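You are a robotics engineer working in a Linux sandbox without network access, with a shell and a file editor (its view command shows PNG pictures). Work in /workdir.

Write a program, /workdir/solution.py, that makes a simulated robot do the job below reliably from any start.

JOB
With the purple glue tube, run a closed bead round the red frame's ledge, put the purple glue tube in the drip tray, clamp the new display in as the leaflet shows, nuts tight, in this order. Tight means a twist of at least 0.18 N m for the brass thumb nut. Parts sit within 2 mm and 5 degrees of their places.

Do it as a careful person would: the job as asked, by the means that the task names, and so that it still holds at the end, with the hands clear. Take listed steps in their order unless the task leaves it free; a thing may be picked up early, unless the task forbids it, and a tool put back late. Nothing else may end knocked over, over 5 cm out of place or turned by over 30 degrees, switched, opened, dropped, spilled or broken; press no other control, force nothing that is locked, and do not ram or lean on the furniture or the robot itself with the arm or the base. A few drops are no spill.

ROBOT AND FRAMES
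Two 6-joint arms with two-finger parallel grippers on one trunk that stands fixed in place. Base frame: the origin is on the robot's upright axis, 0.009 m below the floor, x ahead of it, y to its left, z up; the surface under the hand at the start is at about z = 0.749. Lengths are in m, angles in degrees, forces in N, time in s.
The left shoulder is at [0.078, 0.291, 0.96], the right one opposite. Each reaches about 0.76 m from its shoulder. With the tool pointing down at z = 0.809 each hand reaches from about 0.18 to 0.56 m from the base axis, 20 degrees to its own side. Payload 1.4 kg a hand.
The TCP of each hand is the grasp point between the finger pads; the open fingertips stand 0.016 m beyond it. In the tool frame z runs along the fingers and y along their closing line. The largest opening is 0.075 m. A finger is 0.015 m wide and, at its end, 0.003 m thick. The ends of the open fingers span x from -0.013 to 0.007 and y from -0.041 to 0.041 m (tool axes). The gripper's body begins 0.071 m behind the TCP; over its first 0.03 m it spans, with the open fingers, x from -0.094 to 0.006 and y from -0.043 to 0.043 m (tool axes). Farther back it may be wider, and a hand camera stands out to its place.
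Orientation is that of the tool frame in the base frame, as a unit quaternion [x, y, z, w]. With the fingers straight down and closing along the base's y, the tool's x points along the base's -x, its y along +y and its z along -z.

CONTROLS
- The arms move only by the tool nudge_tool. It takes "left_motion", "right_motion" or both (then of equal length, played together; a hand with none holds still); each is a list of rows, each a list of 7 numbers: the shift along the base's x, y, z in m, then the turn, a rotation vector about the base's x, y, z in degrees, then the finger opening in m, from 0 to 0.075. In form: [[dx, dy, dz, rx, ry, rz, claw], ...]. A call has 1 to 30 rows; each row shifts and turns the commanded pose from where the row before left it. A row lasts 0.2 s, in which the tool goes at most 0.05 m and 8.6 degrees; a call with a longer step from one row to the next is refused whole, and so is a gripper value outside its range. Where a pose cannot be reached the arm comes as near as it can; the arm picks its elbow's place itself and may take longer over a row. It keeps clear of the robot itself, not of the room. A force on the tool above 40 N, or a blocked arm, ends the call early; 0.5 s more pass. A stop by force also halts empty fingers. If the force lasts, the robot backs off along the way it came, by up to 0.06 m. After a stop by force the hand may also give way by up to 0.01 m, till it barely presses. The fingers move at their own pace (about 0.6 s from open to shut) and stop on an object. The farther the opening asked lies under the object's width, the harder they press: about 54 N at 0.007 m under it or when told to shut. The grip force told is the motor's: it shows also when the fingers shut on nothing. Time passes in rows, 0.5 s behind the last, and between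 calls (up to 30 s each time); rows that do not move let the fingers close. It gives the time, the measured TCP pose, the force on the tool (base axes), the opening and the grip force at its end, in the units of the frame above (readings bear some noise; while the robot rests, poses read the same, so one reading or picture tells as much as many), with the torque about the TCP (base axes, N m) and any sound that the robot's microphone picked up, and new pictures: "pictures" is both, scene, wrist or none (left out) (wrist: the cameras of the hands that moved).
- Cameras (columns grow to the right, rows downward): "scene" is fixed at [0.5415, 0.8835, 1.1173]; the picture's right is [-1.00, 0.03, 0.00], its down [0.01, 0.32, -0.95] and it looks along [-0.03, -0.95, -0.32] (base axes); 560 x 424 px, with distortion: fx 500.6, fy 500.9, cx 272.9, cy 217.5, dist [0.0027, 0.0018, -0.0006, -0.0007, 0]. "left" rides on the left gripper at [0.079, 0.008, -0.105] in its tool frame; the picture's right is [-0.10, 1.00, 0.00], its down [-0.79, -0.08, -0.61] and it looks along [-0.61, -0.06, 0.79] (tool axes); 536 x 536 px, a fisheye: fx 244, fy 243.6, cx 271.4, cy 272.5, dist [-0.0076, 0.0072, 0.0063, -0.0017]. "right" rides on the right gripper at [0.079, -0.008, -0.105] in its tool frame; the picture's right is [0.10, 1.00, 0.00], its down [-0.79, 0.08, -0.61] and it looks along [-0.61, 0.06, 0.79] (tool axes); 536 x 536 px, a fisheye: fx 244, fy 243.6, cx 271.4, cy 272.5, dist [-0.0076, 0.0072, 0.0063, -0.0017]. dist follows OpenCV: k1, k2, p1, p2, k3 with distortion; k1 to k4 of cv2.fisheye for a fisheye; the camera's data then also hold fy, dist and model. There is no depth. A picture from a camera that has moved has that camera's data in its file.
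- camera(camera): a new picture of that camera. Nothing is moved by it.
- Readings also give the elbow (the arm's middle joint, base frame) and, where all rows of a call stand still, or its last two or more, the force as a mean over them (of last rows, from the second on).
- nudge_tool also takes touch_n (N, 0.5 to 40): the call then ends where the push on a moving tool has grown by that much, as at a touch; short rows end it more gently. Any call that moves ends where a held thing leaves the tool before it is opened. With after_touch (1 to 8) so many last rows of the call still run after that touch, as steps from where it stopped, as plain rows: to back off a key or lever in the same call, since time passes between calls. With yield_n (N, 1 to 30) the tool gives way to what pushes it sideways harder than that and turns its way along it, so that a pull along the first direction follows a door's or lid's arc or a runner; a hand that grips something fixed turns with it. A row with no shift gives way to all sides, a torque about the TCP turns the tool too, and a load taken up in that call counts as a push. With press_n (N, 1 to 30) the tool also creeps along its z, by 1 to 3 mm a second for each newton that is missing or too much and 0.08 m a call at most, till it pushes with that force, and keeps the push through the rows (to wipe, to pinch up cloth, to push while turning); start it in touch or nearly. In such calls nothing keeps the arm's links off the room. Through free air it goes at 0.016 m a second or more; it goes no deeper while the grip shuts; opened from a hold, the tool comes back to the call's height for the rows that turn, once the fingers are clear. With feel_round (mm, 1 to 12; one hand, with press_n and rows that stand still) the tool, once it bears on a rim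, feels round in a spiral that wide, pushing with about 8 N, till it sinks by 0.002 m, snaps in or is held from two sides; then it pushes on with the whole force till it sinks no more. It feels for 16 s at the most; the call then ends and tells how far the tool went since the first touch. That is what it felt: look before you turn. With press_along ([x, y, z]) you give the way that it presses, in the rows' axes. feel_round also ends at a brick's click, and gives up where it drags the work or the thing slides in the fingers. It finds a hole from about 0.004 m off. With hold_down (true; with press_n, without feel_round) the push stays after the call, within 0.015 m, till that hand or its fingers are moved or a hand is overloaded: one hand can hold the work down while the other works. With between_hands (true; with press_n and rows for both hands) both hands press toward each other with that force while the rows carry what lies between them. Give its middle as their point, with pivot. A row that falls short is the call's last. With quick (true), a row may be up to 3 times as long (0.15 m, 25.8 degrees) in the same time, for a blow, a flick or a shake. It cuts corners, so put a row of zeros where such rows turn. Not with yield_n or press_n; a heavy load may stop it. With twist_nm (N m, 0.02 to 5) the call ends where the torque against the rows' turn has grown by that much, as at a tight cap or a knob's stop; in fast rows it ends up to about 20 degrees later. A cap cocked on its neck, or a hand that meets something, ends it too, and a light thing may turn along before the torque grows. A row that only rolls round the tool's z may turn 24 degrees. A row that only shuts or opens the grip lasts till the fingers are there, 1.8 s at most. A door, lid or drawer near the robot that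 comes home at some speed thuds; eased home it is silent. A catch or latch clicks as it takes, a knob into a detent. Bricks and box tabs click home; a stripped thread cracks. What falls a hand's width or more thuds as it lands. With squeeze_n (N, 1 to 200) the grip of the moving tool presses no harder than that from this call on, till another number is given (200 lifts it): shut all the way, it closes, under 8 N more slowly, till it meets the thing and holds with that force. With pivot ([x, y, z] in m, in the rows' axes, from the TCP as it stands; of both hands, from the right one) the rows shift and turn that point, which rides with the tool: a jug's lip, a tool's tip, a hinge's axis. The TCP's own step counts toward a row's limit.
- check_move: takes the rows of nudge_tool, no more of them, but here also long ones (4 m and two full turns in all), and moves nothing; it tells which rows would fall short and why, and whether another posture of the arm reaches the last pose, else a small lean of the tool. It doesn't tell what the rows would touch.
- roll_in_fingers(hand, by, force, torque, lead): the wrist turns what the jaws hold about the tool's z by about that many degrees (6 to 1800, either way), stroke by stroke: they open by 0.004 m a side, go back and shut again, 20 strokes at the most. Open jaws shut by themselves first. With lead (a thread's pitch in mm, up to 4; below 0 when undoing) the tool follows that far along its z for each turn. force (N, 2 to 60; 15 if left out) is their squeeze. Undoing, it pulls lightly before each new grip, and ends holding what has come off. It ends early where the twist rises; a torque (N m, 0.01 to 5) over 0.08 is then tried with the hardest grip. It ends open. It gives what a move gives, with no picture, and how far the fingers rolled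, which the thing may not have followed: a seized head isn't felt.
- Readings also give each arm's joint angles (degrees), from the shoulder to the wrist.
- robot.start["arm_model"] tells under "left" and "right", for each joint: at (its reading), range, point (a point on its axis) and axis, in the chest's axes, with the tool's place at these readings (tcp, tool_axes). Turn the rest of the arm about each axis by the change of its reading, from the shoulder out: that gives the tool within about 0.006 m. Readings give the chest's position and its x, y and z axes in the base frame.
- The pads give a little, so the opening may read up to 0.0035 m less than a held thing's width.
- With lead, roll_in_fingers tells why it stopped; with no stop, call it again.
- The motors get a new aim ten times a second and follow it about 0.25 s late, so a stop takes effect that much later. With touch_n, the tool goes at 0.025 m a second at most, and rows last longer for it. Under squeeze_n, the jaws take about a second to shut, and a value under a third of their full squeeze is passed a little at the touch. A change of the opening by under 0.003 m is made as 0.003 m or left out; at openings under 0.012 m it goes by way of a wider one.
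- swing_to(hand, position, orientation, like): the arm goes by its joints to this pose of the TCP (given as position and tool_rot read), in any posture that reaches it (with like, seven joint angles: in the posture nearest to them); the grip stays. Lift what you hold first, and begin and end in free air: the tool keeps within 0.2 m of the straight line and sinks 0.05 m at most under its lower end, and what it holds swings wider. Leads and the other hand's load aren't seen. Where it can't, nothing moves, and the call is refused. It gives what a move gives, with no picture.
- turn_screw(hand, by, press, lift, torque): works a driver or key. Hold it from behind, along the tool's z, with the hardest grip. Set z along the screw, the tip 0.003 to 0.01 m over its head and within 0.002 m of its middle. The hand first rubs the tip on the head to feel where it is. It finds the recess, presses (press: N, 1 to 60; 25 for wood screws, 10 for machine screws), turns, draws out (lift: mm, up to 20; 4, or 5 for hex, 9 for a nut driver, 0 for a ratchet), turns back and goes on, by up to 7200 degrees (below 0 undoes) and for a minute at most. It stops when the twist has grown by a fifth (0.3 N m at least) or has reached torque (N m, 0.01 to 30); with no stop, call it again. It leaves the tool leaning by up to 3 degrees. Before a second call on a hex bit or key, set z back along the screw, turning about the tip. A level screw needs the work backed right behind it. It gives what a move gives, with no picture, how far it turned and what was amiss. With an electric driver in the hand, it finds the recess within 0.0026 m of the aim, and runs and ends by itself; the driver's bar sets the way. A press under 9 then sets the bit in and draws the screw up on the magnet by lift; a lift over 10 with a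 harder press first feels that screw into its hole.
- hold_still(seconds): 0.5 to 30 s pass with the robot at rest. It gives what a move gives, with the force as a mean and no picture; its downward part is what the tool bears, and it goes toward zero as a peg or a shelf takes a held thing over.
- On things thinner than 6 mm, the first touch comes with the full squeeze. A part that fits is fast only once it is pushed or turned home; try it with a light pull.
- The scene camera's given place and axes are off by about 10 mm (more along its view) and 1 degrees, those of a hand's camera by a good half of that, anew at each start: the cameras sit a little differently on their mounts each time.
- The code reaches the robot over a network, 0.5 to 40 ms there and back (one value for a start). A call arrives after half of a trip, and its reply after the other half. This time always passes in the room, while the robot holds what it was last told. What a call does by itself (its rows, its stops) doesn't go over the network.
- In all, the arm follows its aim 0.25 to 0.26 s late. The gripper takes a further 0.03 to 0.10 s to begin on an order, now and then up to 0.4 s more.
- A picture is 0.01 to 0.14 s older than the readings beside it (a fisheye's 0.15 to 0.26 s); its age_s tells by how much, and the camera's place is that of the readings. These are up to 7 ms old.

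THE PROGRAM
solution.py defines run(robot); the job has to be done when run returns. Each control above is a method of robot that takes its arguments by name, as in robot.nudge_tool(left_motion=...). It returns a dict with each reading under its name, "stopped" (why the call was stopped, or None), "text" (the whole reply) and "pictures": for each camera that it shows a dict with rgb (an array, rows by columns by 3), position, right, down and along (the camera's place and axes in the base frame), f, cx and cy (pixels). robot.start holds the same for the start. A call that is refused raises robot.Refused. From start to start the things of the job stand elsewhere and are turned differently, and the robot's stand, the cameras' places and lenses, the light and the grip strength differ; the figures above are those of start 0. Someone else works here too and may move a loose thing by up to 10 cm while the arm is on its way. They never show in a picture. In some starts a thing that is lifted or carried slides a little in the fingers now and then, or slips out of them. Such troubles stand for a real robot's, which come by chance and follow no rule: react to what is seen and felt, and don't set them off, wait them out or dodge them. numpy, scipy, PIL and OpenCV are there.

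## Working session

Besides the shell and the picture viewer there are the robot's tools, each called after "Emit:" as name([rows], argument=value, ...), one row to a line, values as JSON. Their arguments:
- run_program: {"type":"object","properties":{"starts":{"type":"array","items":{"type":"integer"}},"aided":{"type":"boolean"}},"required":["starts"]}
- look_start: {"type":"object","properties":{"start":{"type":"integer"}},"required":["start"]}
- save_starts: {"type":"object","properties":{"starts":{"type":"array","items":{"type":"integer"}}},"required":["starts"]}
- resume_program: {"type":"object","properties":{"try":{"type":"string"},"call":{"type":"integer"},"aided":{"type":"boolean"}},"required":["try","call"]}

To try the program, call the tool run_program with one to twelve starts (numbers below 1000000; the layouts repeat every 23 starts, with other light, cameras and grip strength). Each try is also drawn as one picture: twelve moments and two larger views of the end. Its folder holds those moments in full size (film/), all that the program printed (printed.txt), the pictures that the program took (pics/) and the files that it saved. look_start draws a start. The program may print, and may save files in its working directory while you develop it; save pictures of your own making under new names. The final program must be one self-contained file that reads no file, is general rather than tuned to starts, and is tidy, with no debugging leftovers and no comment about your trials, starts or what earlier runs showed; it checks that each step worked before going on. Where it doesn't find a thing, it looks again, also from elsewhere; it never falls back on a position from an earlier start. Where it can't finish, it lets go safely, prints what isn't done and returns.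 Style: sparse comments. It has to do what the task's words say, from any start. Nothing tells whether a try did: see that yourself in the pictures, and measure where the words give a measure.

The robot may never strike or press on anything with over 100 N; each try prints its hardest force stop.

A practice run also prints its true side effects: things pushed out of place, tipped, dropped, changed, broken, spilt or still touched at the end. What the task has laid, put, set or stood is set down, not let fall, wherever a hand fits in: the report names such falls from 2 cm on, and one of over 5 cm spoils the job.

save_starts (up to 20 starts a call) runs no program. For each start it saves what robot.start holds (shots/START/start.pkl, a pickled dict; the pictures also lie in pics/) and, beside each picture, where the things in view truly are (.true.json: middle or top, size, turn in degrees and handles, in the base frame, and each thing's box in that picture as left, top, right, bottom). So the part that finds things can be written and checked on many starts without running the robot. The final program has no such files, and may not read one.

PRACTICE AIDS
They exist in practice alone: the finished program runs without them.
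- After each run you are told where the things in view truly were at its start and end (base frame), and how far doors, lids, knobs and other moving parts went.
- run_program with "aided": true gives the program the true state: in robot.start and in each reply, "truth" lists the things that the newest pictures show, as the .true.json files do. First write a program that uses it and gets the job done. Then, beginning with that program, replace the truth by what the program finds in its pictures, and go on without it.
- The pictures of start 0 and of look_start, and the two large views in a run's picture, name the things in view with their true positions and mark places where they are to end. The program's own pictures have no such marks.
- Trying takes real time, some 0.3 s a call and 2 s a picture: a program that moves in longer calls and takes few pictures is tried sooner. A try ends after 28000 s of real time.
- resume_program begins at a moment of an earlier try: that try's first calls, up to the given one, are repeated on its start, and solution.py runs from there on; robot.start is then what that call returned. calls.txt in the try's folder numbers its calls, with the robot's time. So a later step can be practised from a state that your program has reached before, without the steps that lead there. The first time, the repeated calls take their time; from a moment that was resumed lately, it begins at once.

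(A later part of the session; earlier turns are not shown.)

```bash
cd /workdir && cat src/hands.py src/things.py
```

```text
# ------------------------------------------------------- picking and placing

class Handler(Lookout):
    """Takes things up and sets them down."""

    AWKWARD = 15

    def holds(self, thing, now=True):
        """The ways in which a thing is or can be held, cheapest first."""
        def drawback(arm, grasp):
            likeness = [norm(gap(T, thing.pose @ grasp) / metric([30] * 6)) for T in thing.tried]
            unseen = self.screened(thing, thing.approach(grasp, 0.012) @ arm.mount)
            return 5 * (unseen + np.exp(np.negative(likeness)).sum()) + (self.brushing(thing, grasp) if self.plate in self.fitted else 0)

        if now and thing.in_hand:
            return [(0, thing.hand, inv(thing.hold))]
        options = []
        for arm, (effort, grasp) in itertools.product(self.arms, thing.grasps()):
            cost = self.cost(arm, thing.pose @ grasp, thing.gape)
            if cost < np.inf and arm.solve(thing.approach(grasp, 0.035)) is not None:
                options.append((effort + 0.6 * cost + drawback(arm, grasp), arm, grasp))
        return sorted(options, key=first)

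    def brushing(self, thing, grasp):
        """The cost of gripping close to where the plate lies loose on the studs, which must not be touched."""
        room = Plate(moved(self.press.pose, Z * Plate.SEAT)).distance(apply(thing.pose @ grasp, hand_points(thing.gape)))
        return 40 * max(0, 1 - room / 0.016) ** 2

    def screened(self, thing, camera):
        return thing in self.nuts and self.room(np.linspace(camera[:3, 3], thing.centre + Z * 0.007, 20), thing) < 0.01

    def sight(self, thing, arm, spread, earlier=()):
        """Find a thing from the hand that is to take it; earlier views from other sides vote on how far off it is."""
        view = self.look(arm)
        if not self.screened(thing, view.pose):
            self.refit(thing, [view], thing.nearby * np.array(spread))
            fits = [thing.refound([other, view], thing.nearby * np.array(thing.spread)) for other in earlier]
            poses = np.array([*(fit.pose for fit in fits if fit.good), thing.pose])
            middles = poses[:, :3] @ [*thing.blocks[0, :3], 1]
            thing.pose = thing.upright(poses[cdist(middles, middles).sum(0).argmin()])
            DEV.say("votes", (middles - thing.centre).ravel() / MM, DEV.err(self, thing, thing.pose))  #DEV

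    def choose(self, holds, use):
        """The best of the holds with its whole cost, given the cost of using the thing so."""
        best = np.inf, None, None
        for cost, arm, grasp in holds:
            if cost < best[0]:
                best = min(best, (cost + use(arm, grasp), arm, grasp), key=first)
        return best

    def pick(self, thing, use):
        """Get a thing in hand in a way that serves its use, setting it down in between where it takes that."""
        if thing.lost:
            self.search(thing)
        cost, arm, grasp = self.choose(self.holds(thing), use)
        if cost > self.AWKWARD and thing.rigid:
            self.shunt(thing, use, cost)
            cost, arm, grasp = self.choose(self.holds(thing), use)
        if not arm:
            raise Setback(f"no hand can get at the {thing.name}")
        print(f"choose {thing.name} {arm.side} cost {cost:.1f} q", arm.load is None and deg(arm.solve(thing.pose @ grasp)).round(), f"tilt {deg(math.acos(-(thing.pose @ grasp)[2, 2])):.0f} b {self.brushing(thing, grasp):.1f} u {use(arm, grasp):.1f} s {self.screened(thing, thing.approach(grasp, 0.012) @ arm.mount):d}")  #DEV
        self.take(thing, arm, grasp)
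        return arm

    def take(self, thing, arm, grasp):
        if arm.load is thing:
            return
        arm.claw = OPEN
        self.park(self.other(arm))
        small, eye = thing.size < 0.03, apply(thing.approach(grasp, 0.035), arm.mount[:3, 3])
        views = self.glances(arm, thing.centre, max(0.04, thing.size), 1 + small, [eye])
        self.refit(thing, views[-1:], (4, 4, 1, *[1 + thing.wobble / 3] * 2, thing.spread[5]))
        thing.tried.append(thing.pose @ grasp)
        self.travel(arm, thing.approach(grasp, 0.035))
        self.sight(thing, arm, (3, 3, 1, 1, 1, 3), views if small else ())
        hand = apply(thing.pose @ grasp, hand_points(thing.gape))
        if hand[:, 2].min() < self.table - 0.008 or self.room(hand, thing) < -0.002:
            raise Setback(f"the {thing.name} leaves no room for this grip")
        arm.claw = thing.gape
        arm.glide(thing.approach(grasp, 0.014))
        arm.settle(thing.approach(grasp, 0.012), within=(1.5, 1.5, 2, 2, 2, 2))
        self.sight(thing, arm, (2, 2, 0.3, 0.5, 0.5, 1))
        arm.ease(thing.pose @ grasp, within=(1.2, 1.2, 0.8, 1.2, 1.2, 1.5))
        hold = thing.held(arm.tool)
        arm.clasp(thing.narrowest, 8)
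        print(f"clasped {arm.opening:.4f}", arm.reply[arm.side + "_finger_force"])  #DEV
        if thing.fills(arm.opening):
            arm.grip(0, 2, squeeze_n=thing.squeeze)
        print(f"gripped {thing.name} {arm.opening:.4f}", arm.reply[arm.side + "_finger_force"])  #DEV
        if not thing.fills(arm.opening):
            raise Setback(f"the fingers missed the {thing.name}")
        if thing.home is None:
            thing.home = thing.pose
        thing.hold, thing.hand, arm.load = hold, arm, thing
        thing.seen, thing.tried = [], []
        arm.friction.forget(0.5)
        self.rise(arm, thing.lift, 0.025)

    def resting_places(self, thing):
        """Poses on free ground where a thing may be put for a while, the handiest first."""
        free = self.ground.free((thing.pose if thing.home is None else thing.home)[:3, 3] if thing is self.plate else None)
        spots = Ground.GRID[::4, ::4][free[::4, ::4] > 0.03] + Z * (self.table + 0.002)
        rim = studded(thing.solids, 0.012)
        for spot in sorted(spots, key=lambda spot: norm(spot - self.press.centre + X * 0.12)):
            for place in (moved(way, spot) for way in thing.stances()):
                points = apply(place, rim)
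                if free[self.ground.cells(points)].min() > 0.01 and self.room(points, thing) > 0.015:
                    yield place

    def shunt(self, thing, use, dearest):
        """Set a thing down where it can be taken up in a better way."""
        was, holds, plans, known = thing.pose, self.holds(thing)[:40], [], {}
        for place in itertools.islice(self.resting_places(thing), 60):
            cost, arm, grasp = self.choose(holds, lambda arm, grasp: self.turned(arm, thing, place, grasp, known)[0])
            if arm and len(plans) < 6:
                thing.pose = place
                cost += self.choose(self.holds(thing, False), use)[0]
                thing.pose = was
                if cost < dearest:
                    plans.append((cost, arm, grasp, place))
        if plans:
            _, arm, grasp, place = min(plans, key=first)
            print("shunt", len(plans), arm.side, place[:3, 2:].T.ravel() * 100)  #DEV
            self.take(thing, arm, grasp)
            self.set_down(arm, self.turned(arm, thing, place, inv(thing.hold), {})[1])

    def turned(self, arm, thing, goal, grasp, known):
        """The cheapest of the ways round that a thing can go into its place, with its cost."""
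        options = []
        for turn in rad(thing.turns):
            T = goal @ pose(axes=rot(Z * turn))
            key = arm, *np.round(T @ grasp, 3).ravel()
            if key not in known:
                known[key] = self.cost(arm, T @ grasp, min(thing.width + 0.012, OPEN), thing)
                if arm.solve(moved(T @ grasp, Z * 0.02)) is None:
                    known[key] = np.inf
            options.append((known[key], T))
        return min(options, key=first)

    def fitting(self, thing, goal):
        """Rates holds by how well they serve to put a thing at goal."""
        def use(arm, grasp):
            edge_on = thing in self.nuts and apply(grasp, arm.mount[:3, 3])[2] < 0.06
            return self.turned(arm, thing, goal, grasp, known)[0] + self.AWKWARD * edge_on

        known = {}
        return use

    def bring(self, thing, goal):
        """Carry a thing to just above goal, watched by the other hand."""
        arm = self.pick(thing, self.fitting(thing, goal))
        cost, goal = self.turned(arm, thing, goal, inv(thing.hold), {})
        print(f"bring cost {cost:.1f}", cost < np.inf and deg(arm.solve(goal @ inv(thing.hold))).round())  #DEV
        if cost == np.inf:
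            raise Setback(f"the {thing.name} cannot reach its place as it is held")
        self.travel(arm, moved(goal, Z * 0.016) @ inv(thing.hold))
        self.watch(arm, goal[:3, 3], 0.2, 35)
        self.measure(arm)
        self.close_in(arm, goal, 0.016)
        arm.glide(moved(goal, Z * 0.005) @ inv(thing.hold), 0.02)
        self.measure(arm)
        return arm, goal

    def close_in(self, arm, goal, height):
        """Lift a held thing that has strayed back to above its goal."""
        for _ in range(3):
            if norm(gap(arm.load.pose, goal)[:2]) > 0.009:
                self.rise(arm, 0.015)
                self.travel(arm, moved(goal, Z * height) @ inv(arm.load.hold))
                self.measure(arm)

    def align(self, arm, goal, within):
        """Steer the held thing to goal(), till the cameras agree that it is there."""
        thing = arm.load
        for slack in (1.2, 1.2, 1.3, 1.5, 1.8, 2.2):
            self.close_in(arm, goal(), 0.012)
            arm.settle(goal() @ inv(thing.hold), thing.hold[:3, 3], within, 16)
            self.measure(arm)
            miss = arm.miss(goal() @ inv(thing.hold), thing.hold[:3, 3], within)
            DEV.say("align", miss)  #DEV
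            if norm(miss.reshape(2, 3), axis=1).max() < slack:
                return
        raise Setback(f"the {thing.name} does not come to rest over its place")

    def release(self, arm, height=0.035, back=0.0):
        if arm.load: arm.load.seen = []  #DEV
        arm.load = None
        arm.grip(min(OPEN, arm.opening + 0.014), 3)
        arm.friction.forget(0.5)
        if back:
            arm.glide(arm.tool @ pose(-Z * back), 0.03, free=False)
        self.rise(arm, height)

    def check(self, thing, goal, within):
        """See that a thing that was let go lies in its place."""
        thing.pose = goal
        views = [self.anchor(arm) for arm in self.arms]
        self.refit(thing, views, (3, 3, 3, 2, 2, thing.spread[5]))
        print(f"check {thing.name}", gap(np.eye(4), inv(goal) @ thing.pose) / metric(np.ones(6)))  #DEV
        if not thing.near(goal, within):
            raise Setback(f"the {thing.name} does not sit right")

    def set_down(self, arm, place):
        thing = arm.load
        self.travel(arm, moved(place, Z * 0.02) @ inv(thing.hold))
        arm.glide(moved(place, Z * 0.004) @ inv(thing.hold), 0.02)
        arm.settle(place @ inv(thing.hold), within=(3, 3, 1.2, 3, 3, 3), tries=4, free=False)
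        self.release(arm)


# ---------------------------------------------------- the things of the job

NEARBY = 0.005 * np.array([0 * X, X, -X, Y, -Y])


def level(T):
    return pose(T[:3, 3], rot(Z * math.atan2(T[1, 0], T[0, 0])))


def merit(fit):
    return fit.support * fit.count ** 0.25


def blocks(*rows):
    """Rounded upright boxes from rows of (x, y, half x, half y, corner radius, bottom, top) in mm."""
    return np.array([[x, y, (low + high) / 2, a - r, b - r, (high - low) / 2, r] for x, y, a, b, r, low, high in rows]) * MM


def pinch(azimuth, tilt, clear, bite=0.007):
    """Tool pose whose fingertips end clear above a thing's underside and by bite past its middle."""
    height = clear + 0.007 * math.cos(tilt) + 0.006 * abs(math.sin(tilt))
    return pose(Z * height, facing(azimuth, tilt)) @ pose(Z * (bite - 0.016))


class Thing:
    """A thing of the job: how it looks, what room it takes and how it is held."""

    period, rest, size, sure = 180, 0.0, 0.05, 0.6
    spread, play, wobble = (6, 6, 8, 6, 6, 4), (2, 2, 2, 2, 2, 2), 0.0
    spots, tint, tinge = np.zeros((0, 3)), LIGHT, 0.15
    squeeze, gape, narrowest, weight, nearby, rigid = 12, OPEN, 0.0, 0.0, 1.0, True

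    def __init__(self, T=None):
        self.pose, self.lost = T, T is None
        self.home = self.hold = self.hand = None
        self.seen, self.tried = [], []

    @property
    def centre(self):
        return apply(self.pose, self.blocks[0, :3])

    @property
    def in_hand(self):
        return self.hand is not None and self.hand.load is self

    def distance(self, points, radii=0):
        p = abs(apply(inv(self.pose), points)[:, None] - self.blocks[:, :3]) - self.blocks[:, 3:6]
        side = norm(np.maximum(p[..., :2], 0), axis=2) + np.minimum(p[..., :2].max(2), 0) - self.blocks[:, 6]
        outside = np.hypot(np.maximum(side, 0), np.maximum(p[..., 2], 0))
        return ((outside + np.minimum(np.maximum(side, p[..., 2]), 0)).min(1) - radii).min()

    def near(self, T, within):
        return (abs(gap(np.eye(4), inv(T) @ self.pose)) < metric(within)).all()

    def coloured(self, views, T):
        shares = [np.zeros(0)]
        for view in views if len(self.spots) else []:
            uv = view.pixel(apply(T, self.spots))
            colour = view.sample(view.rgb, uv)[view.sees(uv)]
            shares.append(colour @ self.tint / (colour.mean(1) + 10))
        shares = np.concatenate(shares)
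        self.shares = shares  #DEV
        return (shares < self.tinge).sum() <= 0.25 * len(shares)

    def upright(self, T):
        return level(T) if T[2, 2] > math.cos(rad(self.wobble)) else T

    def showing(self, T):
        return self.edges

    def match(self, views, guess, spread=None, reaches=(8, 4, 2), prior=None):
        fit = Fit(views, self.showing(guess), guess, self.spread if spread is None else spread, reaches, prior)
        close = min(norm(gap(view.pose, fit.pose)[:3]) for view in views) < 0.5
        fit.good = close and fit.support > self.sure and fit.count > 15 and self.coloured(views, fit.pose)
        return fit

    def refound(self, views, spread):
        shifts = *NEARBY, 0.005 * Z, -0.005 * Z
        return max((self.match(views, moved(self.pose, shift), spread, prior=self.pose) for shift in shifts), key=counted)

    def polish(self, views, fit):
        """Hop out of a fit that has caught on other edges near by."""
        for _ in range(3):
            ray = unit(fit.pose[:3, 3] - views[-1].pose[:3, 3])
            hops = [0.003 * depth * ray + 0.25 * fit.pose[:3, :3] @ shift for depth in (0, 1, -1) for shift in NEARBY]
            best = max((self.match(views, moved(fit.pose, hop), self.play, (2.5, 2, 2), fit.pose) for hop in hops), key=counted)
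            if best.count < 1.03 * fit.count + 2:
                break
            fit = best
        return fit

    def track(self, views):
        """The thing's pose in the hand, from views placed in the tool's frame."""
        fit = other = self.match(views, self.hold, self.play, (6, 3, 2))
        swings = [pose(axes=rot(Y * angle)) for angle in rad([-30, -20, -12, -5, 5, 12, 20, 30])]
        slides = [pose(shift * far) for shift in NEARBY[1:, [0, 2, 1]] for far in (1, 2.5)]
        for enough, slips in ((0.8, swings + slides), (0.52, [slide @ swing for slide in slides for swing in swings])):
            if other.support < enough:
                other = max(other, *(self.match(views, T @ self.hold, self.play, (10, 5, 3, 2)) for T in slips), key=merit)
        if other.count > 1.2 * fit.count and other.support > 1.25 * fit.support:
            fit = other
        if not self.rigid:
            return fit
        fit, earlier, self.seen = self.polish(views, fit), self.seen[-6:], views
        if earlier:
            joint = self.polish(earlier + views, self.match(earlier + views, self.hold, self.play, (3, 2)))
            steady = self.match(views, joint.pose, np.full(6, 0.001), (2,))
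            if steady.count > 0.87 * fit.count:
                fit, self.seen = steady, earlier + views
        return fit

    def seeds(self, views, ground, count):
        return scan(views, self.edges, ground, rad(np.arange(0, self.period, 5)), count)

    def candidates(self, views, ground, count=10):
        fits = [self.match(nearest(views, T @ pose(self.blocks[0, :3]), self.size), T) for T in self.seeds(views, ground, count)]
        return sorted((fit for fit in fits if fit.good), key=merit, reverse=True)

    def grasps(self):
        return [((tilt / 40) ** 2, pinch(rad(azimuth), rad(tilt), self.clear)) for azimuth in self.azimuths for tilt in self.tilts]

    def stances(self):
        return [pose(axes=rot(Z * turn)) for turn in rad(np.arange(0, self.period, 30))]

    def approach(self, grasp, distance):
        return moved(self.pose @ grasp, Z * distance)

    def fills(self, opening):
        return -0.0045 < opening - self.width < 0.0012

    def held(self, tool):
        hold = inv(tool) @ self.pose
        middle = apply(hold, Z * inv(hold)[2, 3])
        return moved(hold, -Y * middle[1])


class Press(Thing):
    name, period, rest, sure = "press", 360, -TABLE_Z, 0.8
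    spread = (20, 20, 30, 6, 6, 5)
    edges = PRESS_EDGES
    blocks = blocks((0, 0, 66, 112, 0, -12, 0), (0, 0, 36, 78, 8, 0, 6), *((x, y, 3, 3, 3, 0, 35) for x, y, _ in STUDS / MM))


class Tray(Thing):
    name, sure = "drip tray", 0.5
    spread = (6, 6, 2, 0.4, 0.4, 4)
    edges = TRAY_EDGES
    blocks = blocks((0, 0, 110, 42, 0, 0, 4), *((107 * s, 0, 3, 42, 0, 0, 18) for s in (1, -1)),
                    *((0, 40 * s, 110, 3, 0, 0, 18) for s in (1, -1)))


class Stand(Thing):
    name, period, size, sure = "glue stand", 1, 0.03, 0.33
    spread = (6, 6, 2, 0.1, 0.1, 1)
    edges = staticmethod(stand_edges)
    blocks = blocks((0, 0, 20, 20, 20, 0, 62), (0, 0, 35, 35, 35, 0, 5))


class Tube(Thing):
    name, size, sure, lift = "glue tube", 0.02, 0.4, 0.09
    width, squeeze, gape, weight, rigid = 0.018, 8, 0.055, 0.4, False
    nearby = np.array([0.1, 1, 0.2, 1, 0.2, 0.5])
    spread, play = (5, 5, 5, 4, 4, 20), (4, 4, 3, 3, 3, 1)
    solids = TUBE_SOLIDS
    blocks = blocks((0, 0, 21, 12, 10, 22, 153), (0, 0, 3, 3, 3, 0, 22))

    @staticmethod
    def standing(T):
        return T[2, 2] > 0.7

    @property
    def sheathed(self):
        return self.standing(self.pose)

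    @staticmethod
    def edges(eye, above=0.0):
        edges = np.concatenate([tube_outline(eye), tube_edges(eye)])
        return edges[edges["at"][:, 2] > above]

    def showing(self, T):
        return functools.partial(self.edges, above=(0.1 * T[2, 2] - 0.044) * (self.standing(T) and not self.in_hand))

    def seeds(self, views, ground, count):
        """Upright or leaning in the stand, or lying once it has been in a hand."""
        leans = [0 * X, *(rot(Z * heading) @ X * lean for heading in rad(np.arange(0, 360, 30)) for lean in rad([14, 26]))]
        seeds = [T @ pose(Z * 0.062 + 0.01 * np.cross(lean, Z), rot(lean)) @ pose(Z * (0.03 * norm(lean) - 0.05), rot(Z * yaw))
                 for T in scan(views, stand_edges, ground, np.zeros(1), 2)
                 for lean in (leans if self.hand else leans[:1]) for yaw in rad([0, 45, 90, 135])]
        if not self.hand:
            return seeds
        flat = self.lying(0, 90, 0, 0.083)
        ground, count = ground + Z * 0.016, count // 2
        outlined = scan(views, shifted(self.edges(Y), flat), ground, rad(np.arange(0, 360, 5)), count)
        ways = [self.lying(*way) for way in itertools.product((0, 180), (96, 84), (0, 30, -30), (0.075, 0.083, 0.091))]
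        return seeds + [T @ way for T in (*outlined, *purple_patches(views, ground)) for way in ways]

    def candidates(self, views, ground, count=10):
        def close(T):
            return nearest(views, T @ pose(Z * 0.088), self.size)

        def fitted(T):
            return self.match(close(T), T)

        def purple(T):
            return purpleness(close(T), apply(T, TUBE_LABEL)).mean() > 0.012

        fits = sorted((fit for fit in map(fitted, self.seeds(views, ground, count)) if purple(fit.pose)), key=merit)
        fits = [fit for up in (True, False) for fit in [fit for fit in fits if self.standing(fit.pose) == up][-4:]]
        for turns in ((0, 30, 60, 90, -60, -30), (0, 12, -12)):
            fits = [max(fit, *(fitted(fit.pose @ pose(Z * slide, rot(Z * turn))) for turn in rad(turns) for slide in (0, 0.006, -0.006)),
                        key=merit) for fit in fits]
        return [fit for fit in fits if fit.good and purple(fit.pose) and (self.standing(fit.pose) or fit.support > 0.52)]

    @staticmethod
    def lying(heading, pitch, roll, middle):
        return pose(-Z * 0.004, rot(Z * rad(heading)) @ rot(X * rad(pitch)) @ rot(Z * rad(roll))) @ pose(-Z * middle)

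    def stances(self):
        return [moved(self.lying(heading, 80, roll, 0.076), Z * 0.028) for heading in range(0, 360, 30) for roll in range(0, 360, 45)]

    def grasps(self):
        turns, backs = (range(-30, 31, 15), [0]) if self.sheathed else (range(-90, 90, 15), [0.011])
        return [(((tilt - 55) / 20) ** 2 + abs(turn) / 20, pose(Z * 0.095, facing(rad(side + turn), rad(tilt))) @ pose(-Z * back))
                for side in (0, 180) for turn in turns for tilt in (45, 55, 65, 75, 90) for back in backs]

    def approach(self, grasp, distance):
        T = self.pose @ grasp
        return moved(T, -1.6 * distance * unit(T[:3, 2] * [1, 1, 0.3]) if self.sheathed else Z * distance)

    def fills(self, opening):
        return 0.011 < opening < 0.045

    def held(self, tool):
        hold = super().held(tool)
        return hold @ pose(axes=rot(Z * self.sheathed * wrap(math.atan2(-hold[1, 0], hold[1, 1]), np.pi)))


class Display(Thing):
    name, period, rest = "display", 360, 0.012
    edges, solids = DISPLAY_EDGES, [DISPLAY_SOLID]
    blocks = blocks((0, 0, 34, 76.5, 8, 0, 3))
    spots, tint = circle(0.002, 0.003, (0, 0.062), 4), RED
    width, squeeze, weight, clear, lift = 0.068, 30, 0.6, -0.001, 0.03
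    # Shutting all the way with a finger on its edge would flip it over.
    narrowest = 0.06
    azimuths, tilts, turns = (-90, 90), range(-15, 46, 5), (0,)


class Pad(Thing):
    name, rest, sure = "rubber pad", 0.012, 0.48
    solids = [PAD_SOLID]
    blocks = blocks((0, 0, 28, 72, 0, 0, 8))
    spots, tint = rounded(0.02, 0.064, 0.008), ORANGE
    width, squeeze, weight, clear, lift = 0.056, 22, 0.7, 0.002, 0.03
    azimuths, tilts, turns = (-90, 90), range(-15, 46, 5), (0, 180)

    def edges(self, eye):
        """The rubber is narrower while it is squeezed."""
        return pad_edges(eye, 27.1 if self.in_hand else 27.83)


class CoveredPad(Pad):
    """The rubber looks pale through the plate."""

    tinge, sure = 0.03, 0.35


class Plate(Thing):
    name, rest, size, sure = "press plate", 0.012, 0.06, 0.55
    edges, solids, holes = staticmethod(plate_edges), [SHEET, KNOB], STUDS * [1, 1, 0]
    blocks = blocks((0, 0, 62, 84, 0, 0, 8), (0, 0, 15, 15, 15, 8, 35), (0, 0, 62, 84, 0, -16, 0))
    width, squeeze, gape, weight, clear, lift = 0.03, 40, 0.06, 2.5, 0.014, 0.035
    azimuths, tilts, turns = range(0, 360, 10), range(0, 56, 5), (0, 180)
    SEAT = 0.0155

    def stances(self):
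        return [moved(T, Z * 0.009) for T in super().stances()]


class Nut(Thing):
    name, period, size, sure = "thumb nut", 1, 0.01, 0.42
    spread, play, wobble = (6, 6, 6, 10, 10, 0.01), (2, 2, 2, 0.5, 0.5, 0.01), 13
    solids, holes = [NUT_SOLID], np.zeros((1, 3))
    blocks = blocks((0, 0, 13, 13, 13, 0, 14))
    spots, tint = circle(0.007, 0.011, count=8), BRASS
    width, squeeze, gape, weight, clear, lift = 0.026, 30, 0.042, 0.5, 0.003, 0.03
    turns = range(0, 360, 15)
    stud, thread, drags = None, 0.0047, ()

    def edges(self, eye):
        """In the hand's shade, contrast tells more than colour."""
        brassy = nut_edges(eye)
        plain = brassy.copy()
        plain["kind"] = EITHER
        return np.concatenate([brassy, plain]) if self.in_hand else brassy

    @staticmethod
    def on_rim(heading):
        return pose(Z * 0.0125, rot(Z * rad(heading)) @ rot(Y * rad(90))) @ pose(-Z * 0.009)

    def seeds(self, views, ground, count):
        ways = [np.eye(4)]
        if self.home is not None:
            ways += [*map(self.on_rim, range(0, 360, 30)), pose(Z * 0.014, rot(Y * np.pi))]
        return [T @ way for T in super().seeds(views, ground, count) for way in ways]

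    def stances(self):
        return [np.eye(4), *map(self.on_rim, range(45, 360, 90) if self.pose[2, 2] < -0.5 else ())]

    def grasps(self):
        usual = itertools.product(self.turns, (0, 10, 20, 30, 40, 46, 50, 55, 60, 75, 90, 110, 130, 143, -130), [0.007])
        far = itertools.product(range(0, 360, 4), (46, 49, 52, 54), [0.003])
        return [(min(abs(tilt) / 40, 1.5) ** 2 + 500 * (0.007 - bite), pinch(rad(azimuth), rad(tilt), self.clear, bite))
                for azimuth, tilt, bite in (*usual, *far)]
```

```bash
cd /workdir && cat src/job.py
```

```text
# ------------------------------------------------------------------ the job

BEAD, LEDGE = (loop(rounded(0.03205, 0.0744, LEDGE_Z, 0.0055), LIGHT, spacing=spacing) for spacing in (0.0049, 0.001))


class Job(Handler):
    TRIES = 8
    NOZZLE_GAP = 0.0019
    STRIDE = 7.5
    PITCH = 0.001
    # The twist beyond the wrist's own drag, for a weak and for a strong grip.
    TIGHT = 0.24, 0.28

    def __init__(self, robot):
        super().__init__(robot)
        self.pressure, self.laps = 25, 0
        self.dry = list(range(len(BEAD)))

    def clear_press(self):
        """Move away the nuts that will be hard to get at once the plate is on."""
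        for nut in (nut for nut in self.nuts if nut.pose is not None):
            def use(_, grasp):
                return self.brushing(nut, grasp)

            if nut.lost:
                self.search(nut)
            _, arm, grasp = self.choose(self.holds(nut), use)
            if nut.in_hand or arm and use(arm, grasp) > 7:
                self.shunt(nut, use, np.inf)

    def over_ledge(self, station, yaw, height):
        """The tube's pose at a station of the bead, leaning away from the studs."""
        at = BEAD["at"][station]
        return self.press.pose @ self.frame @ pose(at + Z * height, rot(-Y * at[0] * 3.2) @ rot(Z * yaw))

    def gluing_yaw(self, arm, grasp):
        return min(((max(self.cost(arm, self.over_ledge(k, yaw, 0) @ grasp, 0.02, self.tube) for k in range(0, len(BEAD), 11)), yaw)
                    for yaw in rad(np.arange(0, 360, 20))), key=first)

    def take_tube(self):
        arm = self.pick(self.tube, lambda arm, grasp: self.gluing_yaw(arm, grasp)[0] + 40 * norm(self.tray.centre - arm.chain.foot))
        if Tube.standing(self.tube.home):
            self.stand.pose, self.stand.lost = pose([*apply(self.tube.home, Z * 0.04)[:2], self.table]), False
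        return arm

    def run_bead(self):
        arm = self.take_tube()
        if self.dry:
            self.glue(arm)
        self.stand_aside(arm)
        self.dry = self.gaps(self.overview(self.other(arm)), min(0.58 + 0.08 * self.laps, 0.85))
        if len(self.dry) > len(BEAD) / 3:
            self.pressure = min(self.pressure + 4, 33)
        if self.dry:
            raise Setback("the bead of glue is not closed")

    def glue(self, arm):
        tube = self.tube
        yaw = self.gluing_yaw(arm, inv(tube.hold))[1]

        def tool(station, height=0.0):
            return self.over_ledge(station, yaw, height) @ inv(tube.hold)

        self.travel(arm, tool(self.dry[0], 0.055))
        descent = [0.04, 0.008]
        while self.dry:
            stretch = [station for station in self.dry if station < self.dry[0] + 15]
            self.watch(arm, apply(self.in_frame(0.014), BEAD["at"][stretch].mean(0)), 0.2, 35, [arm.reach(tool(k)) for k in stretch])
            self.measure(arm)
            while descent:
                arm.glide(tool(self.dry[0], descent.pop(0)))
            for station in stretch:
                self.dose(arm, station, yaw)
                self.dry.pop(0)
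            if self.dry and self.dry[0] > stretch[-1] + 3:
                self.rise(arm, 0.04)
                return self.glue(arm)
        self.laps += 1
        self.rise(arm, 0.05)

    def stand_aside(self, arm):
        """Swing the tube away from the press, so that the other hand can look at the bead."""
        foot, above = arm.chain.foot, apply(self.press.pose, Z * 0.13)
        start = moved(arm.tool, Z * (above[2] - 0.05 - self.tube.pose[2, 3]))
        inward = unit((foot - start[:3, 3]) * [1, 1, 0])

        def dislike(T):
            cost = self.cost(arm, T, 0.02, self.tube)
            return cost if cost == np.inf else cost + 200 * abs(norm(balls(arm, arm.solve(T))[4:, :3] - above, axis=1).min() - 0.19)

        self.travel(arm, min((pose(foot, rot(Z * rad(swing) * np.sign(foot[1]))) @ pose(-foot) @ moved(start, pull * inward)
                              for swing in range(0, 41, 8) for pull in (0, 0.05, 0.1, 0.15)), key=dislike))

    def skim(self, arm, station, yaw):
        """Carry the nozzle along above the ledge."""
        here = norm(apply(self.press.pose @ self.frame, BEAD["at"]) - self.tube.pose[:3, 3], axis=1).argmin()
        self.close_in(arm, self.over_ledge(here, yaw, 0), 0.014)
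        way = np.linspace(here, here + wrap(station - here, len(BEAD)), 12).round().astype(int) % len(BEAD)
        for stations in (way[:1], dict.fromkeys(way)):
            arm.trace([arm.reach(self.over_ledge(k, yaw, 0.01) @ inv(self.tube.hold)) for k in stations], speed=0.3)

    def dose(self, arm, station, yaw):
        goal = functools.partial(self.over_ledge, station, yaw, self.NOZZLE_GAP)
        if norm(gap(self.tube.pose, goal())[:3] * [1, 1, 3]) > 0.009:
            self.skim(arm, station, yaw)
            self.measure(arm)
        self.align(arm, goal, (*(1.8 - 0.9 * abs(self.press.pose[:2, :3] @ BEAD["out"][station])), 0.8, 2, 2, 4))
        arm.grip(0, 2, squeeze_n=self.pressure)
        DEV.say("dose", station, arm.reply[arm.side + "_finger_force"], arm.opening)  #DEV
        arm.grip(0, 1, squeeze_n=self.tube.squeeze)

    def overview(self, arm):
        """Two close pictures of the whole frame, from either side."""
        views, shown = [], apply(self.press.pose, rounded(0.045, 0.09, 0.007))
        for side in unit(np.array([[0.42, 0.15, 1], [-0.48, 0.05, 1]])) @ self.press.pose[:3, :3].T:
            self.vantage(arm, apply(self.press.pose, Z * 0.013), shown, 0.14, lambda back: 20 * norm(back - side) ** 2)
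            views.append(self.unloaded(self.anchor(arm)).without(self.press.pose, STUDS[:, None] + PIN))
        if not all(view.anchored for view in views):
            raise Setback("the press cannot be made out")
        self.follow_frame(views)
        return views

    def gaps(self, views, palest):
        """The stations near which the pale ledge still shows instead of black glue."""
        nearness, paleness = np.zeros(len(LEDGE)), np.ones(len(LEDGE))
        inward = LEDGE["at"] - np.multiply.outer([-0.1, 0.3, 0.7, 2.5, 3.1, 3.7], LEDGE["out"]) * MM
        for view in views:
            view = view.within(self.in_frame(0))
            uv, sight = view.pixel(inward), view.pose[:3, 3] - LEDGE["at"]
            light = ndimage.uniform_filter1d(view.sample(view.rgb, uv) @ LIGHT, 3, mode="wrap")
            floor = ndimage.median_filter(light[3:].max(0), 31, mode="wrap")
            near = ndimage.minimum_filter(view.sees(uv).all(0), 7, mode="wrap") * sharpness(view, inward[0])
            near[(sight * LEDGE["out"]).sum(1) > 0.7 * sight[:, 2]] /= 4
            paleness = np.where(near > nearness, light[:3].min(0) / (floor + 1), paleness)
            nearness = np.maximum(near, nearness)
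        print("paleness", np.percentile(paleness, [10, 50, 90, 99, 100]) * 100, paleness.argmax(), "near", np.percentile(nearness, [0, 10, 50])); np.save("pale", [paleness, nearness])  #DEV
        return np.flatnonzero((cdist(BEAD["at"], LEDGE["at"][paleness > palest]) < 0.003).any(1)).tolist()

    def lying_in_tray(self, arm):
        tube, options = self.tube, []
        body = np.concatenate(TUBE_SOLIDS)
        for heading, pitch, roll in itertools.product((-98, -90, -82, 82, 90, 98), (6, 14, 22), range(0, 360, 15)):
            axes = rot(Z * rad(heading)) @ rot(X * rad(90 - pitch)) @ rot(Z * rad(roll))
            points = body @ axes.T
            lying = pose(-(points.min(0) + points.max(0)) / 2 * [1, 1, 0] + Z * (0.006 - points[:, 2].min()), axes)
            fall = apply(lying, Z * 0.076)[2] - 0.015
            edgewise = math.asin(axes[2, 0])
            for x in (-0.012, 0, 0.012):
                T = moved(lying, (x, -0.011 * edgewise * np.sign(axes[1, 0]), 0))
                tool = self.tray.pose @ T @ inv(tube.hold)
                if tool[2, 2] < 0 and arm.solve(moved(tool, Z * 0.04)) is not None:
                    cost = self.cost(arm, tool, 0.035, tube) + (fall / 0.012) ** 4 + 60 * abs(x) + (edgewise / 1.1) ** 6 + abs(abs(heading) - 90) / 10
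                    options.append((cost, T))
        cost, T = min(options, key=first, default=(np.inf, None))
        if cost == np.inf:
            raise Setback("the drip tray is out of reach")
        print(f"tray cost {cost:.1f}", T[:3, 3] / MM, deg(arm.solve(self.tray.pose @ T @ inv(tube.hold))).round())  #DEV
        return T

    def tube_in_tray(self):
        tube, tray = self.tube, self.tray
        views = self.glances(tube.hand, tray.centre, 0.08, 2)
        for some in (views, views[:1], views[1:]):
            for T in purple_patches(some, around(tray.centre, 0.13) + Z * (tray.pose[2, 3] + 0.027)):
                DEV.say("patch", (inv(tray.pose) @ T)[[0, 1, 1], [3, 3, 1]] * [1000, 1000, 57])  #DEV
                if (abs((inv(tray.pose) @ T)[[0, 1, 1], [3, 3, 1]]) < [0.045, 0.028, 0.52]).all():
                    tube.pose = T @ pose((0, 0.076, -0.012), rot(X * np.pi / 2))
                    return True
        tube.lost = True
        return False

    def lay_tube(self):
        tube, tray = self.tube, self.tray
        if tray.lost:
            self.search(tray)
        if not tube.in_hand and self.tube_in_tray():
            return
        arm = self.pick(tube, lambda arm, grasp: 40 * norm(tray.centre - arm.chain.foot))
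        self.park(self.other(arm))
        lying = self.lying_in_tray(arm)
        self.travel(arm, moved(tray.pose @ lying, Z * 0.04) @ inv(tube.hold))
        self.refit(tray, [self.unloaded(self.look(arm))], (5, 5, 1.5, 0.3, 0.3, 3))
        arm.glide(moved(tray.pose @ lying, Z * 0.005) @ inv(tube.hold), 0.03)
        arm.settle(tray.pose @ lying @ inv(tube.hold), within=(3, 3, 1.5, 2, 2, 2), tries=5)
        self.release(arm, 0.04, 0.045)
        if not self.tube_in_tray():
            raise Setback("the glue tube is not lying in the drip tray")

    def in_frame(self, height):
        return self.press.pose @ self.frame @ pose(Z * height)

    def seat_display(self):
        display = self.display
        if display.lost:
            self.search(display)
        if any(arm.load for arm in self.arms) or not display.near(self.in_frame(0.005), (5, 5, 4, 4, 6, 3)):
            self.fitted = []
            arm, _ = self.bring(display, self.in_frame(0.01))
            tips = apply(inv(display.hold), hand_points(0.07))[:, 2].min()
            self.align(arm, lambda: self.in_frame(0.009 - min(tips, 0)), (0.45, 0.5, 0.8, 0.6, 1, 0.3))
            self.release(arm)
        self.fitted, arm = [display], display.hand
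        self.park(self.other(arm))
        for stroke in (0.009, 0.014, 0.02, 0.02):
            hidden = self.hidden_rim(arm)
            if not len(hidden):
                return
            self.rub(arm, -stroke * self.press.pose[:3, :3] @ unit(hidden["out"].mean(0)))
        raise Setback("the display does not lie flush in the frame")

    def hidden_rim(self, arm):
        """Where the display rides up on the frame, it hides a stretch of the red rim from a camera across from it."""
        views, amounts, across = self.overview(arm), [], []
        self.display.pose = self.in_frame(0.005)
        self.refit(self.display, views, (4, 4, 1, 0.3, 0.3, 2))
        points = apply(self.in_frame(0), RIM["at"] + np.multiply.outer(np.arange(-3.5, 3.6, 0.25), RIM["out"]) * MM)
        grey = apply(self.in_frame(0), RIM["at"] + 0.012 * RIM["out"])
        for view in views:
            colour = view.sample(view.rgb, view.pixel(points))
            colour /= np.median(view.sample(view.rgb, view.pixel(grey)), 0) + 1
            amounts.append(np.maximum(colour[..., 0] - 1.15 * colour[..., 1:].mean(2), 0).sum(0))
            sight = RIM["at"] - apply(inv(self.press.pose), view.pose[:3, 3])
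            slope = (sight * RIM["out"]).sum(1) / -sight[:, 2]
            across.append(view.sees(view.pixel(points)).all(0) & (slope > 0.2) & (slope < 0.9))
        amounts, across = np.array(amounts), np.array(across)
        if not across.any():
            raise Setback("the frame's rim cannot be made out")
        hidden = (across & (amounts < 0.16 * np.percentile(amounts[across], 80))).any(0)
        print("rim", across.any(0).sum(), np.percentile(amounts[across], [0, 3, 10, 50, 80]), np.flatnonzero(hidden), apply(inv(self.press.pose), [v.pose[:3, 3] for v in views]).ravel() / MM)  #DEV
        return RIM[ndimage.uniform_filter(hidden * 1.0, 21, mode="wrap") > 0.6]

    def rub(self, arm, stroke):
        """Slide the display a little with the fingertips."""
        touch = self.in_frame(0.01) @ inv(self.display.hold)
        arm.claw = 0
        self.travel(arm, moved(touch, Z * 0.012))
        self.anchor(arm)
        arm.glide(moved(touch, -Z * 0.006), 0.02, free=False)
        arm.trace([arm.reach(moved(touch, stroke - Z * 0.006))], free=False, rest=3)
        self.rise(arm, 0.03)
        arm.claw = OPEN

    def lay_pad(self):
        place = between(self.press.pose, self.press.pose @ self.frame, 0.5)
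        arm, goal = self.bring(self.pad, moved(place, Z * 0.0095))
        self.align(arm, lambda: goal, (0.5, 0.5, 0.8, 0.8, 1.2, 0.7))
        self.release(arm)
        self.check(self.pad, moved(goal, -Z * 0.002), (1.1, 1.1, 2, 3, 4, 2))
        self.fitted.append(self.pad)

    def thread(self, arm, over, stride, within):
        """Lower a held thing past where it can catch on the studs, trying a little aside where it does."""
        thing = arm.load
        near = unit((apply(arm.tool, arm.mount[:3, 3]) - over[:3, 3]) * [1, 1, 0])
        side = np.cross(Z, near)
        for offset in (0, near, 0, side, -side, 1.6 * near, -near):
            goal = moved(over, stride * offset)
            self.align(arm, lambda: goal, within)
            arm.ease(moved(goal, -Z * 0.0075) @ inv(thing.hold), thing.hold[:3, 3], within, 0.0026, False)
            self.measure(arm)
            print("thread", gap(over, thing.pose)[:3] / MM)  #DEV
            if apply(inv(over) @ thing.pose, thing.holes)[:, 2].max() < -0.0045 and norm(gap(over, thing.pose)[:2]) < 0.005:
                return
            arm.settle(moved(arm.tool, Z * gap(thing.pose, over)[2]), tries=3, free=False)
        raise Setback(f"the {thing.name} catches on a stud")

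    def lower_plate(self):
        arm, over = self.bring(self.plate, moved(self.press.pose, Z * 0.038))
        self.thread(arm, over, 0.0008, (0.45, 0.45, 1, 0.7, 0.7, 0.3))
        self.thread(arm, moved(over, -Z * 0.016), 0.0013, (0.7, 0.7, 1, 0.7, 0.7, 0.3))
        self.release(arm)
        self.check(self.plate, moved(over, Z * (Plate.SEAT - 0.038)), (2.2, 2.2, 1.6, 1.2, 1.5, 2))
        self.fitted.append(self.plate)

    def uncover_pad(self):
        plate = self.plate
        if plate.lost:
            self.search(plate)
        if plate.in_hand or plate.distance([self.press.centre]) < 0.04:
            self.put_back(self.pick(plate, lambda arm, grasp: self.cost(arm, plate.home @ grasp, plate.gape, plate)))

    def centred(self):
        """Whether pad and plate both lie in the middle of the press."""
        middle = self.press.centre
        views = self.overview(min(self.arms, key=lambda arm: norm(arm.chain.foot - middle)))
        for kind, thing in ((CoveredPad, self.pad), (Plate, self.plate)):
            ideal = kind(moved(level(thing.pose), (middle - thing.centre) * [1, 1, 0]))
            fit = ideal.refound(views, (3, 3, 0.3, 0.1, 0.1, 3))
            DEV.tell(self, "centred", ideal, fit)  #DEV
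            if not fit.good or not ideal.near(fit.pose, (2, 2, 2, 3, 3, 3)):
                return False
        return True

    def fit_plate(self):
        if self.pad not in self.fitted:
            self.uncover_pad()
            self.lay_pad()
        if self.plate not in self.fitted:
            self.lower_plate()
        if not self.centred():
            self.fitted = [self.display]
            raise Setback("the rubber pad has shifted under the plate")

    def next_nut(self, tops):
        """The nut for the first of the bare studs, when all are shared out as handily as can be."""
        def effort(nut, holds, turn):
            distance = norm(nut.centre - tops[turn][:3, 3])
            if turn == 0 and (nut.in_hand or distance < 0.04):
                return -100 * (1 + nut.in_hand)
            cost = self.choose(holds, self.fitting(nut, tops[turn]))[0]
            beside_plate = self.plate.distance([nut.centre]) < 0.02
            return (cost if cost < self.AWKWARD else 7) + 5 * distance - 2 * turn * beside_plate

        loose = [nut for nut in self.nuts if nut.stud is None]
        for nut in loose:
            if nut.lost:
                self.search(nut)
        efforts = [[effort(nut, holds, turn) for turn in range(len(tops))] for nut, holds in zip(loose, map(self.holds, loose))]
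        return loose[linear_sum_assignment(efforts)[1].argmin()]

    def start_nut(self, k):
        tops = [self.press.pose @ pose(stud + Z * 0.0025) for stud in STUDS[k:]]
        nut = self.next_nut(tops)
        arm, over = self.bring(nut, tops[0])
        self.thread(arm, over, 0.0013, (0.5, 0.5, 0.8, 1.5, 1.5, 5))
        self.release(arm, 0.025)
        self.check(nut, moved(over, -Z * 0.0085), (3, 3, 4, 15, 15, 360))
        nut.stud = k

    def stroke_poses(self, nut):
        """The arm and the longest clockwise sweep of tool poses round a nut."""
        options = []
        for arm, tilt in itertools.product(self.arms, (0, 10, 20, 30, 40)):
            sweep = [pinch(arm.bearing(nut.centre) + turn, rad(tilt), 0.005) for turn in rad(np.arange(112, -113, -self.STRIDE))]
            costs = np.array([self.cost(arm, moved(T, nut.pose[:3, 3]), nut.gape, nut) for T in sweep])
            costs[[arm.solve(moved(T, nut.pose[:3, 3] + Z * 0.02)) is None for T in sweep]] = np.inf
            options += [(run.start - run.stop + tilt / 5 + 5 * costs[run].max(), arm, sweep[run]) for limit in (1.2, 4)
                        for run, in ndimage.find_objects(ndimage.label(costs < limit)[0]) if run.stop - run.start > 6]
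        if not options:
            raise Setback("no hand can turn the thumb nut")
        _, arm, sweep = min(options, key=first)
        hasattr(nut, "said") or print("strokes", arm.side, len(sweep), deg(math.acos(-sweep[0][2, 2])).round()); nut.said = 1  #DEV
        return arm, sweep

    def gauge(self, arm, nut):
        """How far a nut has gone down its stud."""
        view, stud = self.anchor(arm), apply(self.press.pose, STUDS[nut.stud])
        fit = max((nut.match([view], pose(stud - Z * depth), (0.4, 0.4, 3, 0.1, 0.1, 0.01)) for depth in (0.006, 0.009, 0.012)),
                  key=counted)
        DEV.tell(self, "gauge", nut, fit)  #DEV
        if not fit.good:
            raise Setback("the thumb nut does not show on its stud")
        nut.pose = pose([*stud[:2], fit.pose[2, 3]])
        return stud[2] - nut.pose[2, 3]

    def straddle(self, nut):
        arm, sweep = self.stroke_poses(nut)
        self.park(self.other(arm))
        arm.claw = nut.gape
        self.travel(arm, moved(sweep[0], nut.pose[:3, 3] + Z * 0.02))
        self.gauge(arm, nut)
        arm.glide(moved(sweep[0], nut.pose[:3, 3]), 0.03)
        return arm, sweep

    def seize(self, arm, nut, sweep, squeeze):
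        """Grip a nut at the start of a sweep; gives the postures that turn it."""
        path = [arm.reach(moved(T, nut.pose[:3, 3])) for T in sweep]
        arm.settle(arm.place(path[0]), within=(2, 2, 1.5, 3, 3, 5), tries=4)
        arm.clasp(0, squeeze, nut.width + 0.001)
        if not nut.fills(arm.opening):
            raise Setback("the fingers missed the thumb nut")
        return path[1:]

    def run_down(self, k):
        """Turn a nut down till it is just clear of the plate, which one nut alone would lever up."""
        nut = next(nut for nut in self.nuts if nut.stud == k)
        arm, sweep = self.straddle(nut)
        lead = (len(sweep) - 1) * self.STRIDE / 360 * self.PITCH
        least = min(self.gauge(arm, nut) + nut.thread / 2, 0.008)
        while nut.thread > lead / 2:
            path = self.seize(arm, nut, sweep, 15)
            arm.trace(path[:3], free=False, rest=2)
            nut.drags += (arm.twist(nut.centre),)
            arm.trace(path[3:], free=False, rest=2)
            print(f"  stroke {nut.stud} {nut.drags[-1] * 100:.0f} {arm.twist(nut.centre) * 100:.0f}")  #DEV
            arm.grip(nut.gape, 2)
            nut.pose, nut.thread = moved(nut.pose, -Z * lead), nut.thread - lead
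            arch = np.interp(range(len(sweep)), [0, 1, len(sweep) - 3, len(sweep) - 1], [0.006, 0.012, 0.012, 0.002])
            arm.trace([arm.reach(moved(T, nut.pose[:3, 3] + Z * lift)) for T, lift in zip(sweep[::-1], arch)], rest=1)
        if self.gauge(arm, nut) < least:
            nut.thread = 2 * self.PITCH
            raise Setback("the thumb nut does not run down its stud")
        self.rise(arm, 0.03)
        self.fitted.append(nut)

    def wrench(self, nut):
        """Turn a nut till it is tight, for one sweep at most; tells whether it hardly gave."""
        arm, sweep = self.straddle(nut)
        twists = [0]
        for q in self.seize(arm, nut, sweep, 50):
            arm.trace([q], free=False, rest=2)
            twists.append(arm.twist(nut.centre) - np.clip(np.median(nut.drags), 0.04, 0.15))
            if twists[-1] > np.clip(0.006 * arm.reply[arm.side + "_finger_force"], *self.TIGHT):
                break
        print(f"  stroke {nut.stud}", " ".join(f"{t * 100:.0f}" for t in twists[1:]), "F%.0f" % arm.reply[arm.side + "_finger_force"])  #DEV
        arm.grip(nut.gape, 2)
        self.rise(arm, 0.03)
        return len(twists) <= min(5, len(sweep) - 1)

    def tighten(self):
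        """Go round the nuts crosswise till none of them gives any more."""
        firm = 0
        for nut in sorted(self.nuts, key=lambda nut: nut.stud) * 12:
            try:
                firm = firm + 1 if self.wrench(nut) else 0
            except Setback as why:
                self.recover(why)
                firm = min(firm, 1)
            if firm > len(self.nuts):
                return
        raise Setback("the thumb nuts do not come tight")

    def inspect(self):
        if not self.centred():
            raise Setback("the pad or the plate has shifted while the nuts went on")

    def steps(self):
        yield "finding the things", self.take_stock
        yield "room round the press", self.clear_press
        yield "the bead of glue", self.run_bead
        yield "the glue tube into the drip tray", self.lay_tube
        yield "the display into the frame", self.seat_display
        yield "the rubber pad onto the display", self.lay_pad
        yield "the press plate over the studs", self.fit_plate
        for k in range(len(STUDS)):
            yield f"thumb nut {k + 1} onto its stud", functools.partial(self.start_nut, k)
            yield f"thumb nut {k + 1} down to the plate", functools.partial(self.run_down, k)
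        yield "the thumb nuts tight", self.tighten
        yield "pad and plate in their places at the end", self.inspect

    def recover(self, why):
        print(f"Setback: {why}.")
        for arm in self.arms:
            with contextlib.suppress(Setback):
                if not arm.load and (arm.claw == 0 or arm.tool[2, 3] < self.table + 0.12):
                    self.release(arm, 0.04)

    def attempt(self, step):
        for _ in range(self.TRIES):
            try:
                step()
                return True
            except (Setback, ValueError, TypeError, IndexError, cv2.error) as why:
                isinstance(why, Setback) or DEV.say(__import__("traceback").format_exc())  #DEV
                self.recover(why)
        return False

    def put_back(self, arm):
        thing = arm.load
        if thing:
            home = [] if thing is self.tube else [thing.home]
            for place in itertools.chain(home, self.resting_places(thing)):
                if self.cost(arm, place @ inv(thing.hold), thing.gape, thing) < np.inf:
                    return self.set_down(arm, place)

    def withdraw(self):
        """Set down what a hand still holds and take both hands clear."""
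        if self.tube.in_hand:
            self.attempt(self.lay_tube)
        for action in (self.put_back, self.park):
            for arm in self.arms:
                self.attempt(functools.partial(action, arm))


def run(robot):
    job = Job(robot)
    undone = [name for name, _ in itertools.dropwhile(lambda step: job.attempt(step[1]), job.steps())]
    job.withdraw()
    print("Not done: " + "; ".join(undone) + "." if undone else "The job is done.")
```

```bash
cd /workdir && cat my/n3.py; cat my/ed.py; cat my/final.py; grep -n "def nut_edges" -A25 src/parts.py
```

```text
import sys; sys.path.insert(0,'my')
from com import *
def sil(eye):
    wall,hub=outline(np.r_[NUT_SOLID,NUT_HUB],eye,-BRASS,spacing=.0015),None
    steep=unit(eye-.009*Z)[2];face=NUT_FACES[int(steep>0)].copy();face['kind']=EITHER
    return np.concatenate([wall,face[::2] if abs(steep)>.25 else face[:0]])
def both(eye):
    b=nut_edges(eye);p=b.copy();p['kind']=EITHER;return np.concatenate([b,p])
ims=[]
for name,ns,at in (('073_start1002',(310,311,313),None),('052_start94',(325,326,327,328),None),('044_start64',(302,303,304,305),None)):
    r=Run(name);job=r.job;V=[r.view(n) for n in ns]
    tr=[t for v in V for t in v.truth or [] if 'nut' in t['name'] and 40<abs(t.get('tilt',0))<140]
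    if not tr: print(name,'no truth',[(t['centre'],t.get('tilt')) for t in V[0].truth or [] if 'nut' in t['name']]);continue
    p=apply(job.press.pose@inv(job.true),tr[0]['centre']);print(name,tr[0]['tilt'],tr[0]['yaw'])
    V=[v for v in V if job.trunk.distance(np.linspace(v.pose[:3,3],p,30))>.005];print(len(V))
    for lab,E in (('old',nut_edges),('both',both),('sil',sil)):
        nut=Nut();nut.home=np.eye(4);nut.showing=lambda T:E if abs(T[2,2])<.7 else nut_edges;nut.sure=0
        F=[f for h in (0,.012,.024) for f in nut.candidates(V,around(p,.06)+Z*(job.table+h),3)];F.sort(key=merit,reverse=True);f=F[0]
        other=[g for g in F if g.pose[:3,2]@f.pose[:3,2]<.5][0]
        print(' ',lab,f.count,'%.2f'%f.support,f.pose[:3,2],(apply(f.pose,Z*.007)-p)*1000,'rival %.2f'%other.support,other.pose[:3,2],end=' single')
        nut.pose=f.pose
        for v in V:
            g=nut.refound([v],(4,4,1,5.3,5.3,.01));print(' %.2f'%g.support,end='')
            if lab=='sil': ims.append(draw(v,inv(v.pose)@g.pose,E,s=4,box=80,gain=1.5))
        print()
ims+=[ims[0]*0]*(-len(ims)%5)
cv2.imwrite('my/m0.png',np.vstack([np.hstack(ims[k:k+5]) for k in range(0,len(ims),5)])[...,::-1])
def sub(f,*pairs):
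    p=f'/workdir/src/{f}.py' if '/' not in f else '/workdir/'+f;s=open(p).read()
    for a,b in zip(pairs[::2],pairs[1::2]):
        assert s.count(a)==1,(f,s.count(a),a)
        s=s.replace(a,b)
    open(p,'w').write(s)
def put(f,start,end,new):
    p=f'/workdir/src/{f}.py' if '/' not in f else '/workdir/'+f;s=open(p).read();assert s.count(start)==1,(s.count(start),start);a=s.index(start);b=s.index(end,a+1) if end else len(s)
    open(p,'w').write(s[:a]+new+s[b:])
# builds the tidy file: final.py [target]
import sys,re,ast,collections
text=''.join(open(f'/workdir/src/{f}.py').read() for f in 'kin cam fit grip arm press tube parts scan things plan look hands job'.split())
text=''.join(l for l in text.splitlines(True) if '#DEV' not in l)
open(sys.argv[1] if len(sys.argv)>1 else '/workdir/solution.py','w').write(text)
tree=ast.parse(text);stored=collections.Counter();loaded=collections.Counter()
for n in ast.walk(tree):
    if isinstance(n,(ast.FunctionDef,ast.ClassDef)): stored[n.name]+=1
    elif isinstance(n,ast.Name): (loaded if isinstance(n.ctx,ast.Load) else stored)[n.id]+=1
    elif isinstance(n,ast.Attribute): (loaded if isinstance(n.ctx,ast.Load) else stored)[n.attr]+=1
    elif isinstance(n,ast.alias): stored[n.asname or n.name]+=1
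print('unused',[k for k in stored if not loaded[k] and not k.startswith('_')])
for f in ast.walk(tree):
    if isinstance(f,ast.FunctionDef):
        L={n.id for n in ast.walk(f) if isinstance(n,ast.Name) and isinstance(n.ctx,ast.Load)}
        S={n.id for n in ast.walk(f) if isinstance(n,ast.Name) and isinstance(n.ctx,ast.Store)}|{a.arg for a in f.args.args}
        if S-L-{'_','self'}: print(' in',f.name,S-L-{'_','self'})
print('lines',text.count('\n'),'longest',max(map(len,text.splitlines())),'DEV' in text)
36:def nut_edges(eye):
37-    steep = unit(eye - 0.009 * Z)[2]
38-    wall, hub = outline(NUT_SOLID, eye, -BRASS), outline(NUT_HUB, eye, -BRASS, spacing=0.001)
39-    behind = (wall["at"][:, 2] - 0.009) * np.sign(steep) < 0.003
40-    head = np.concatenate([NUT_FACES[int(steep > 0)], wall[behind & (abs(steep) < 0.85)]])
41-    if abs(steep) > 0.5:
42-        return head
43-    beside = (abs(head["at"] @ unit(np.cross(Z, eye))) > 0.006) | (head["at"][:, 2] > 0.005)
44-    return np.concatenate([head[beside], hub[hub["at"][:, 2] < 0.001]])
45-
46-
47-TRAY_EDGES = loop(rounded(109.8, 42.3, 17, 12) * MM, np.array([-0.7, 0.85, -0.5]), spacing=0.005)
48-STAND_FOOT = drum((0, 35), (4, 35))
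49-STAND_CUP = drum((5, 19.5), (62, 19.5))
50-
51-
52-def stand_edges(eye):
53-    cup = outline(STAND_CUP, eye, GREEN, spacing=0.003)
54-    return np.concatenate([outline(STAND_FOOT, eye, GREEN, spacing=0.003), cup[abs(cup["at"][:, 2] - 0.045) < 0.016],
55-                           loop(circle(0.017, 0.062), LIGHT, spacing=0.003)])
```

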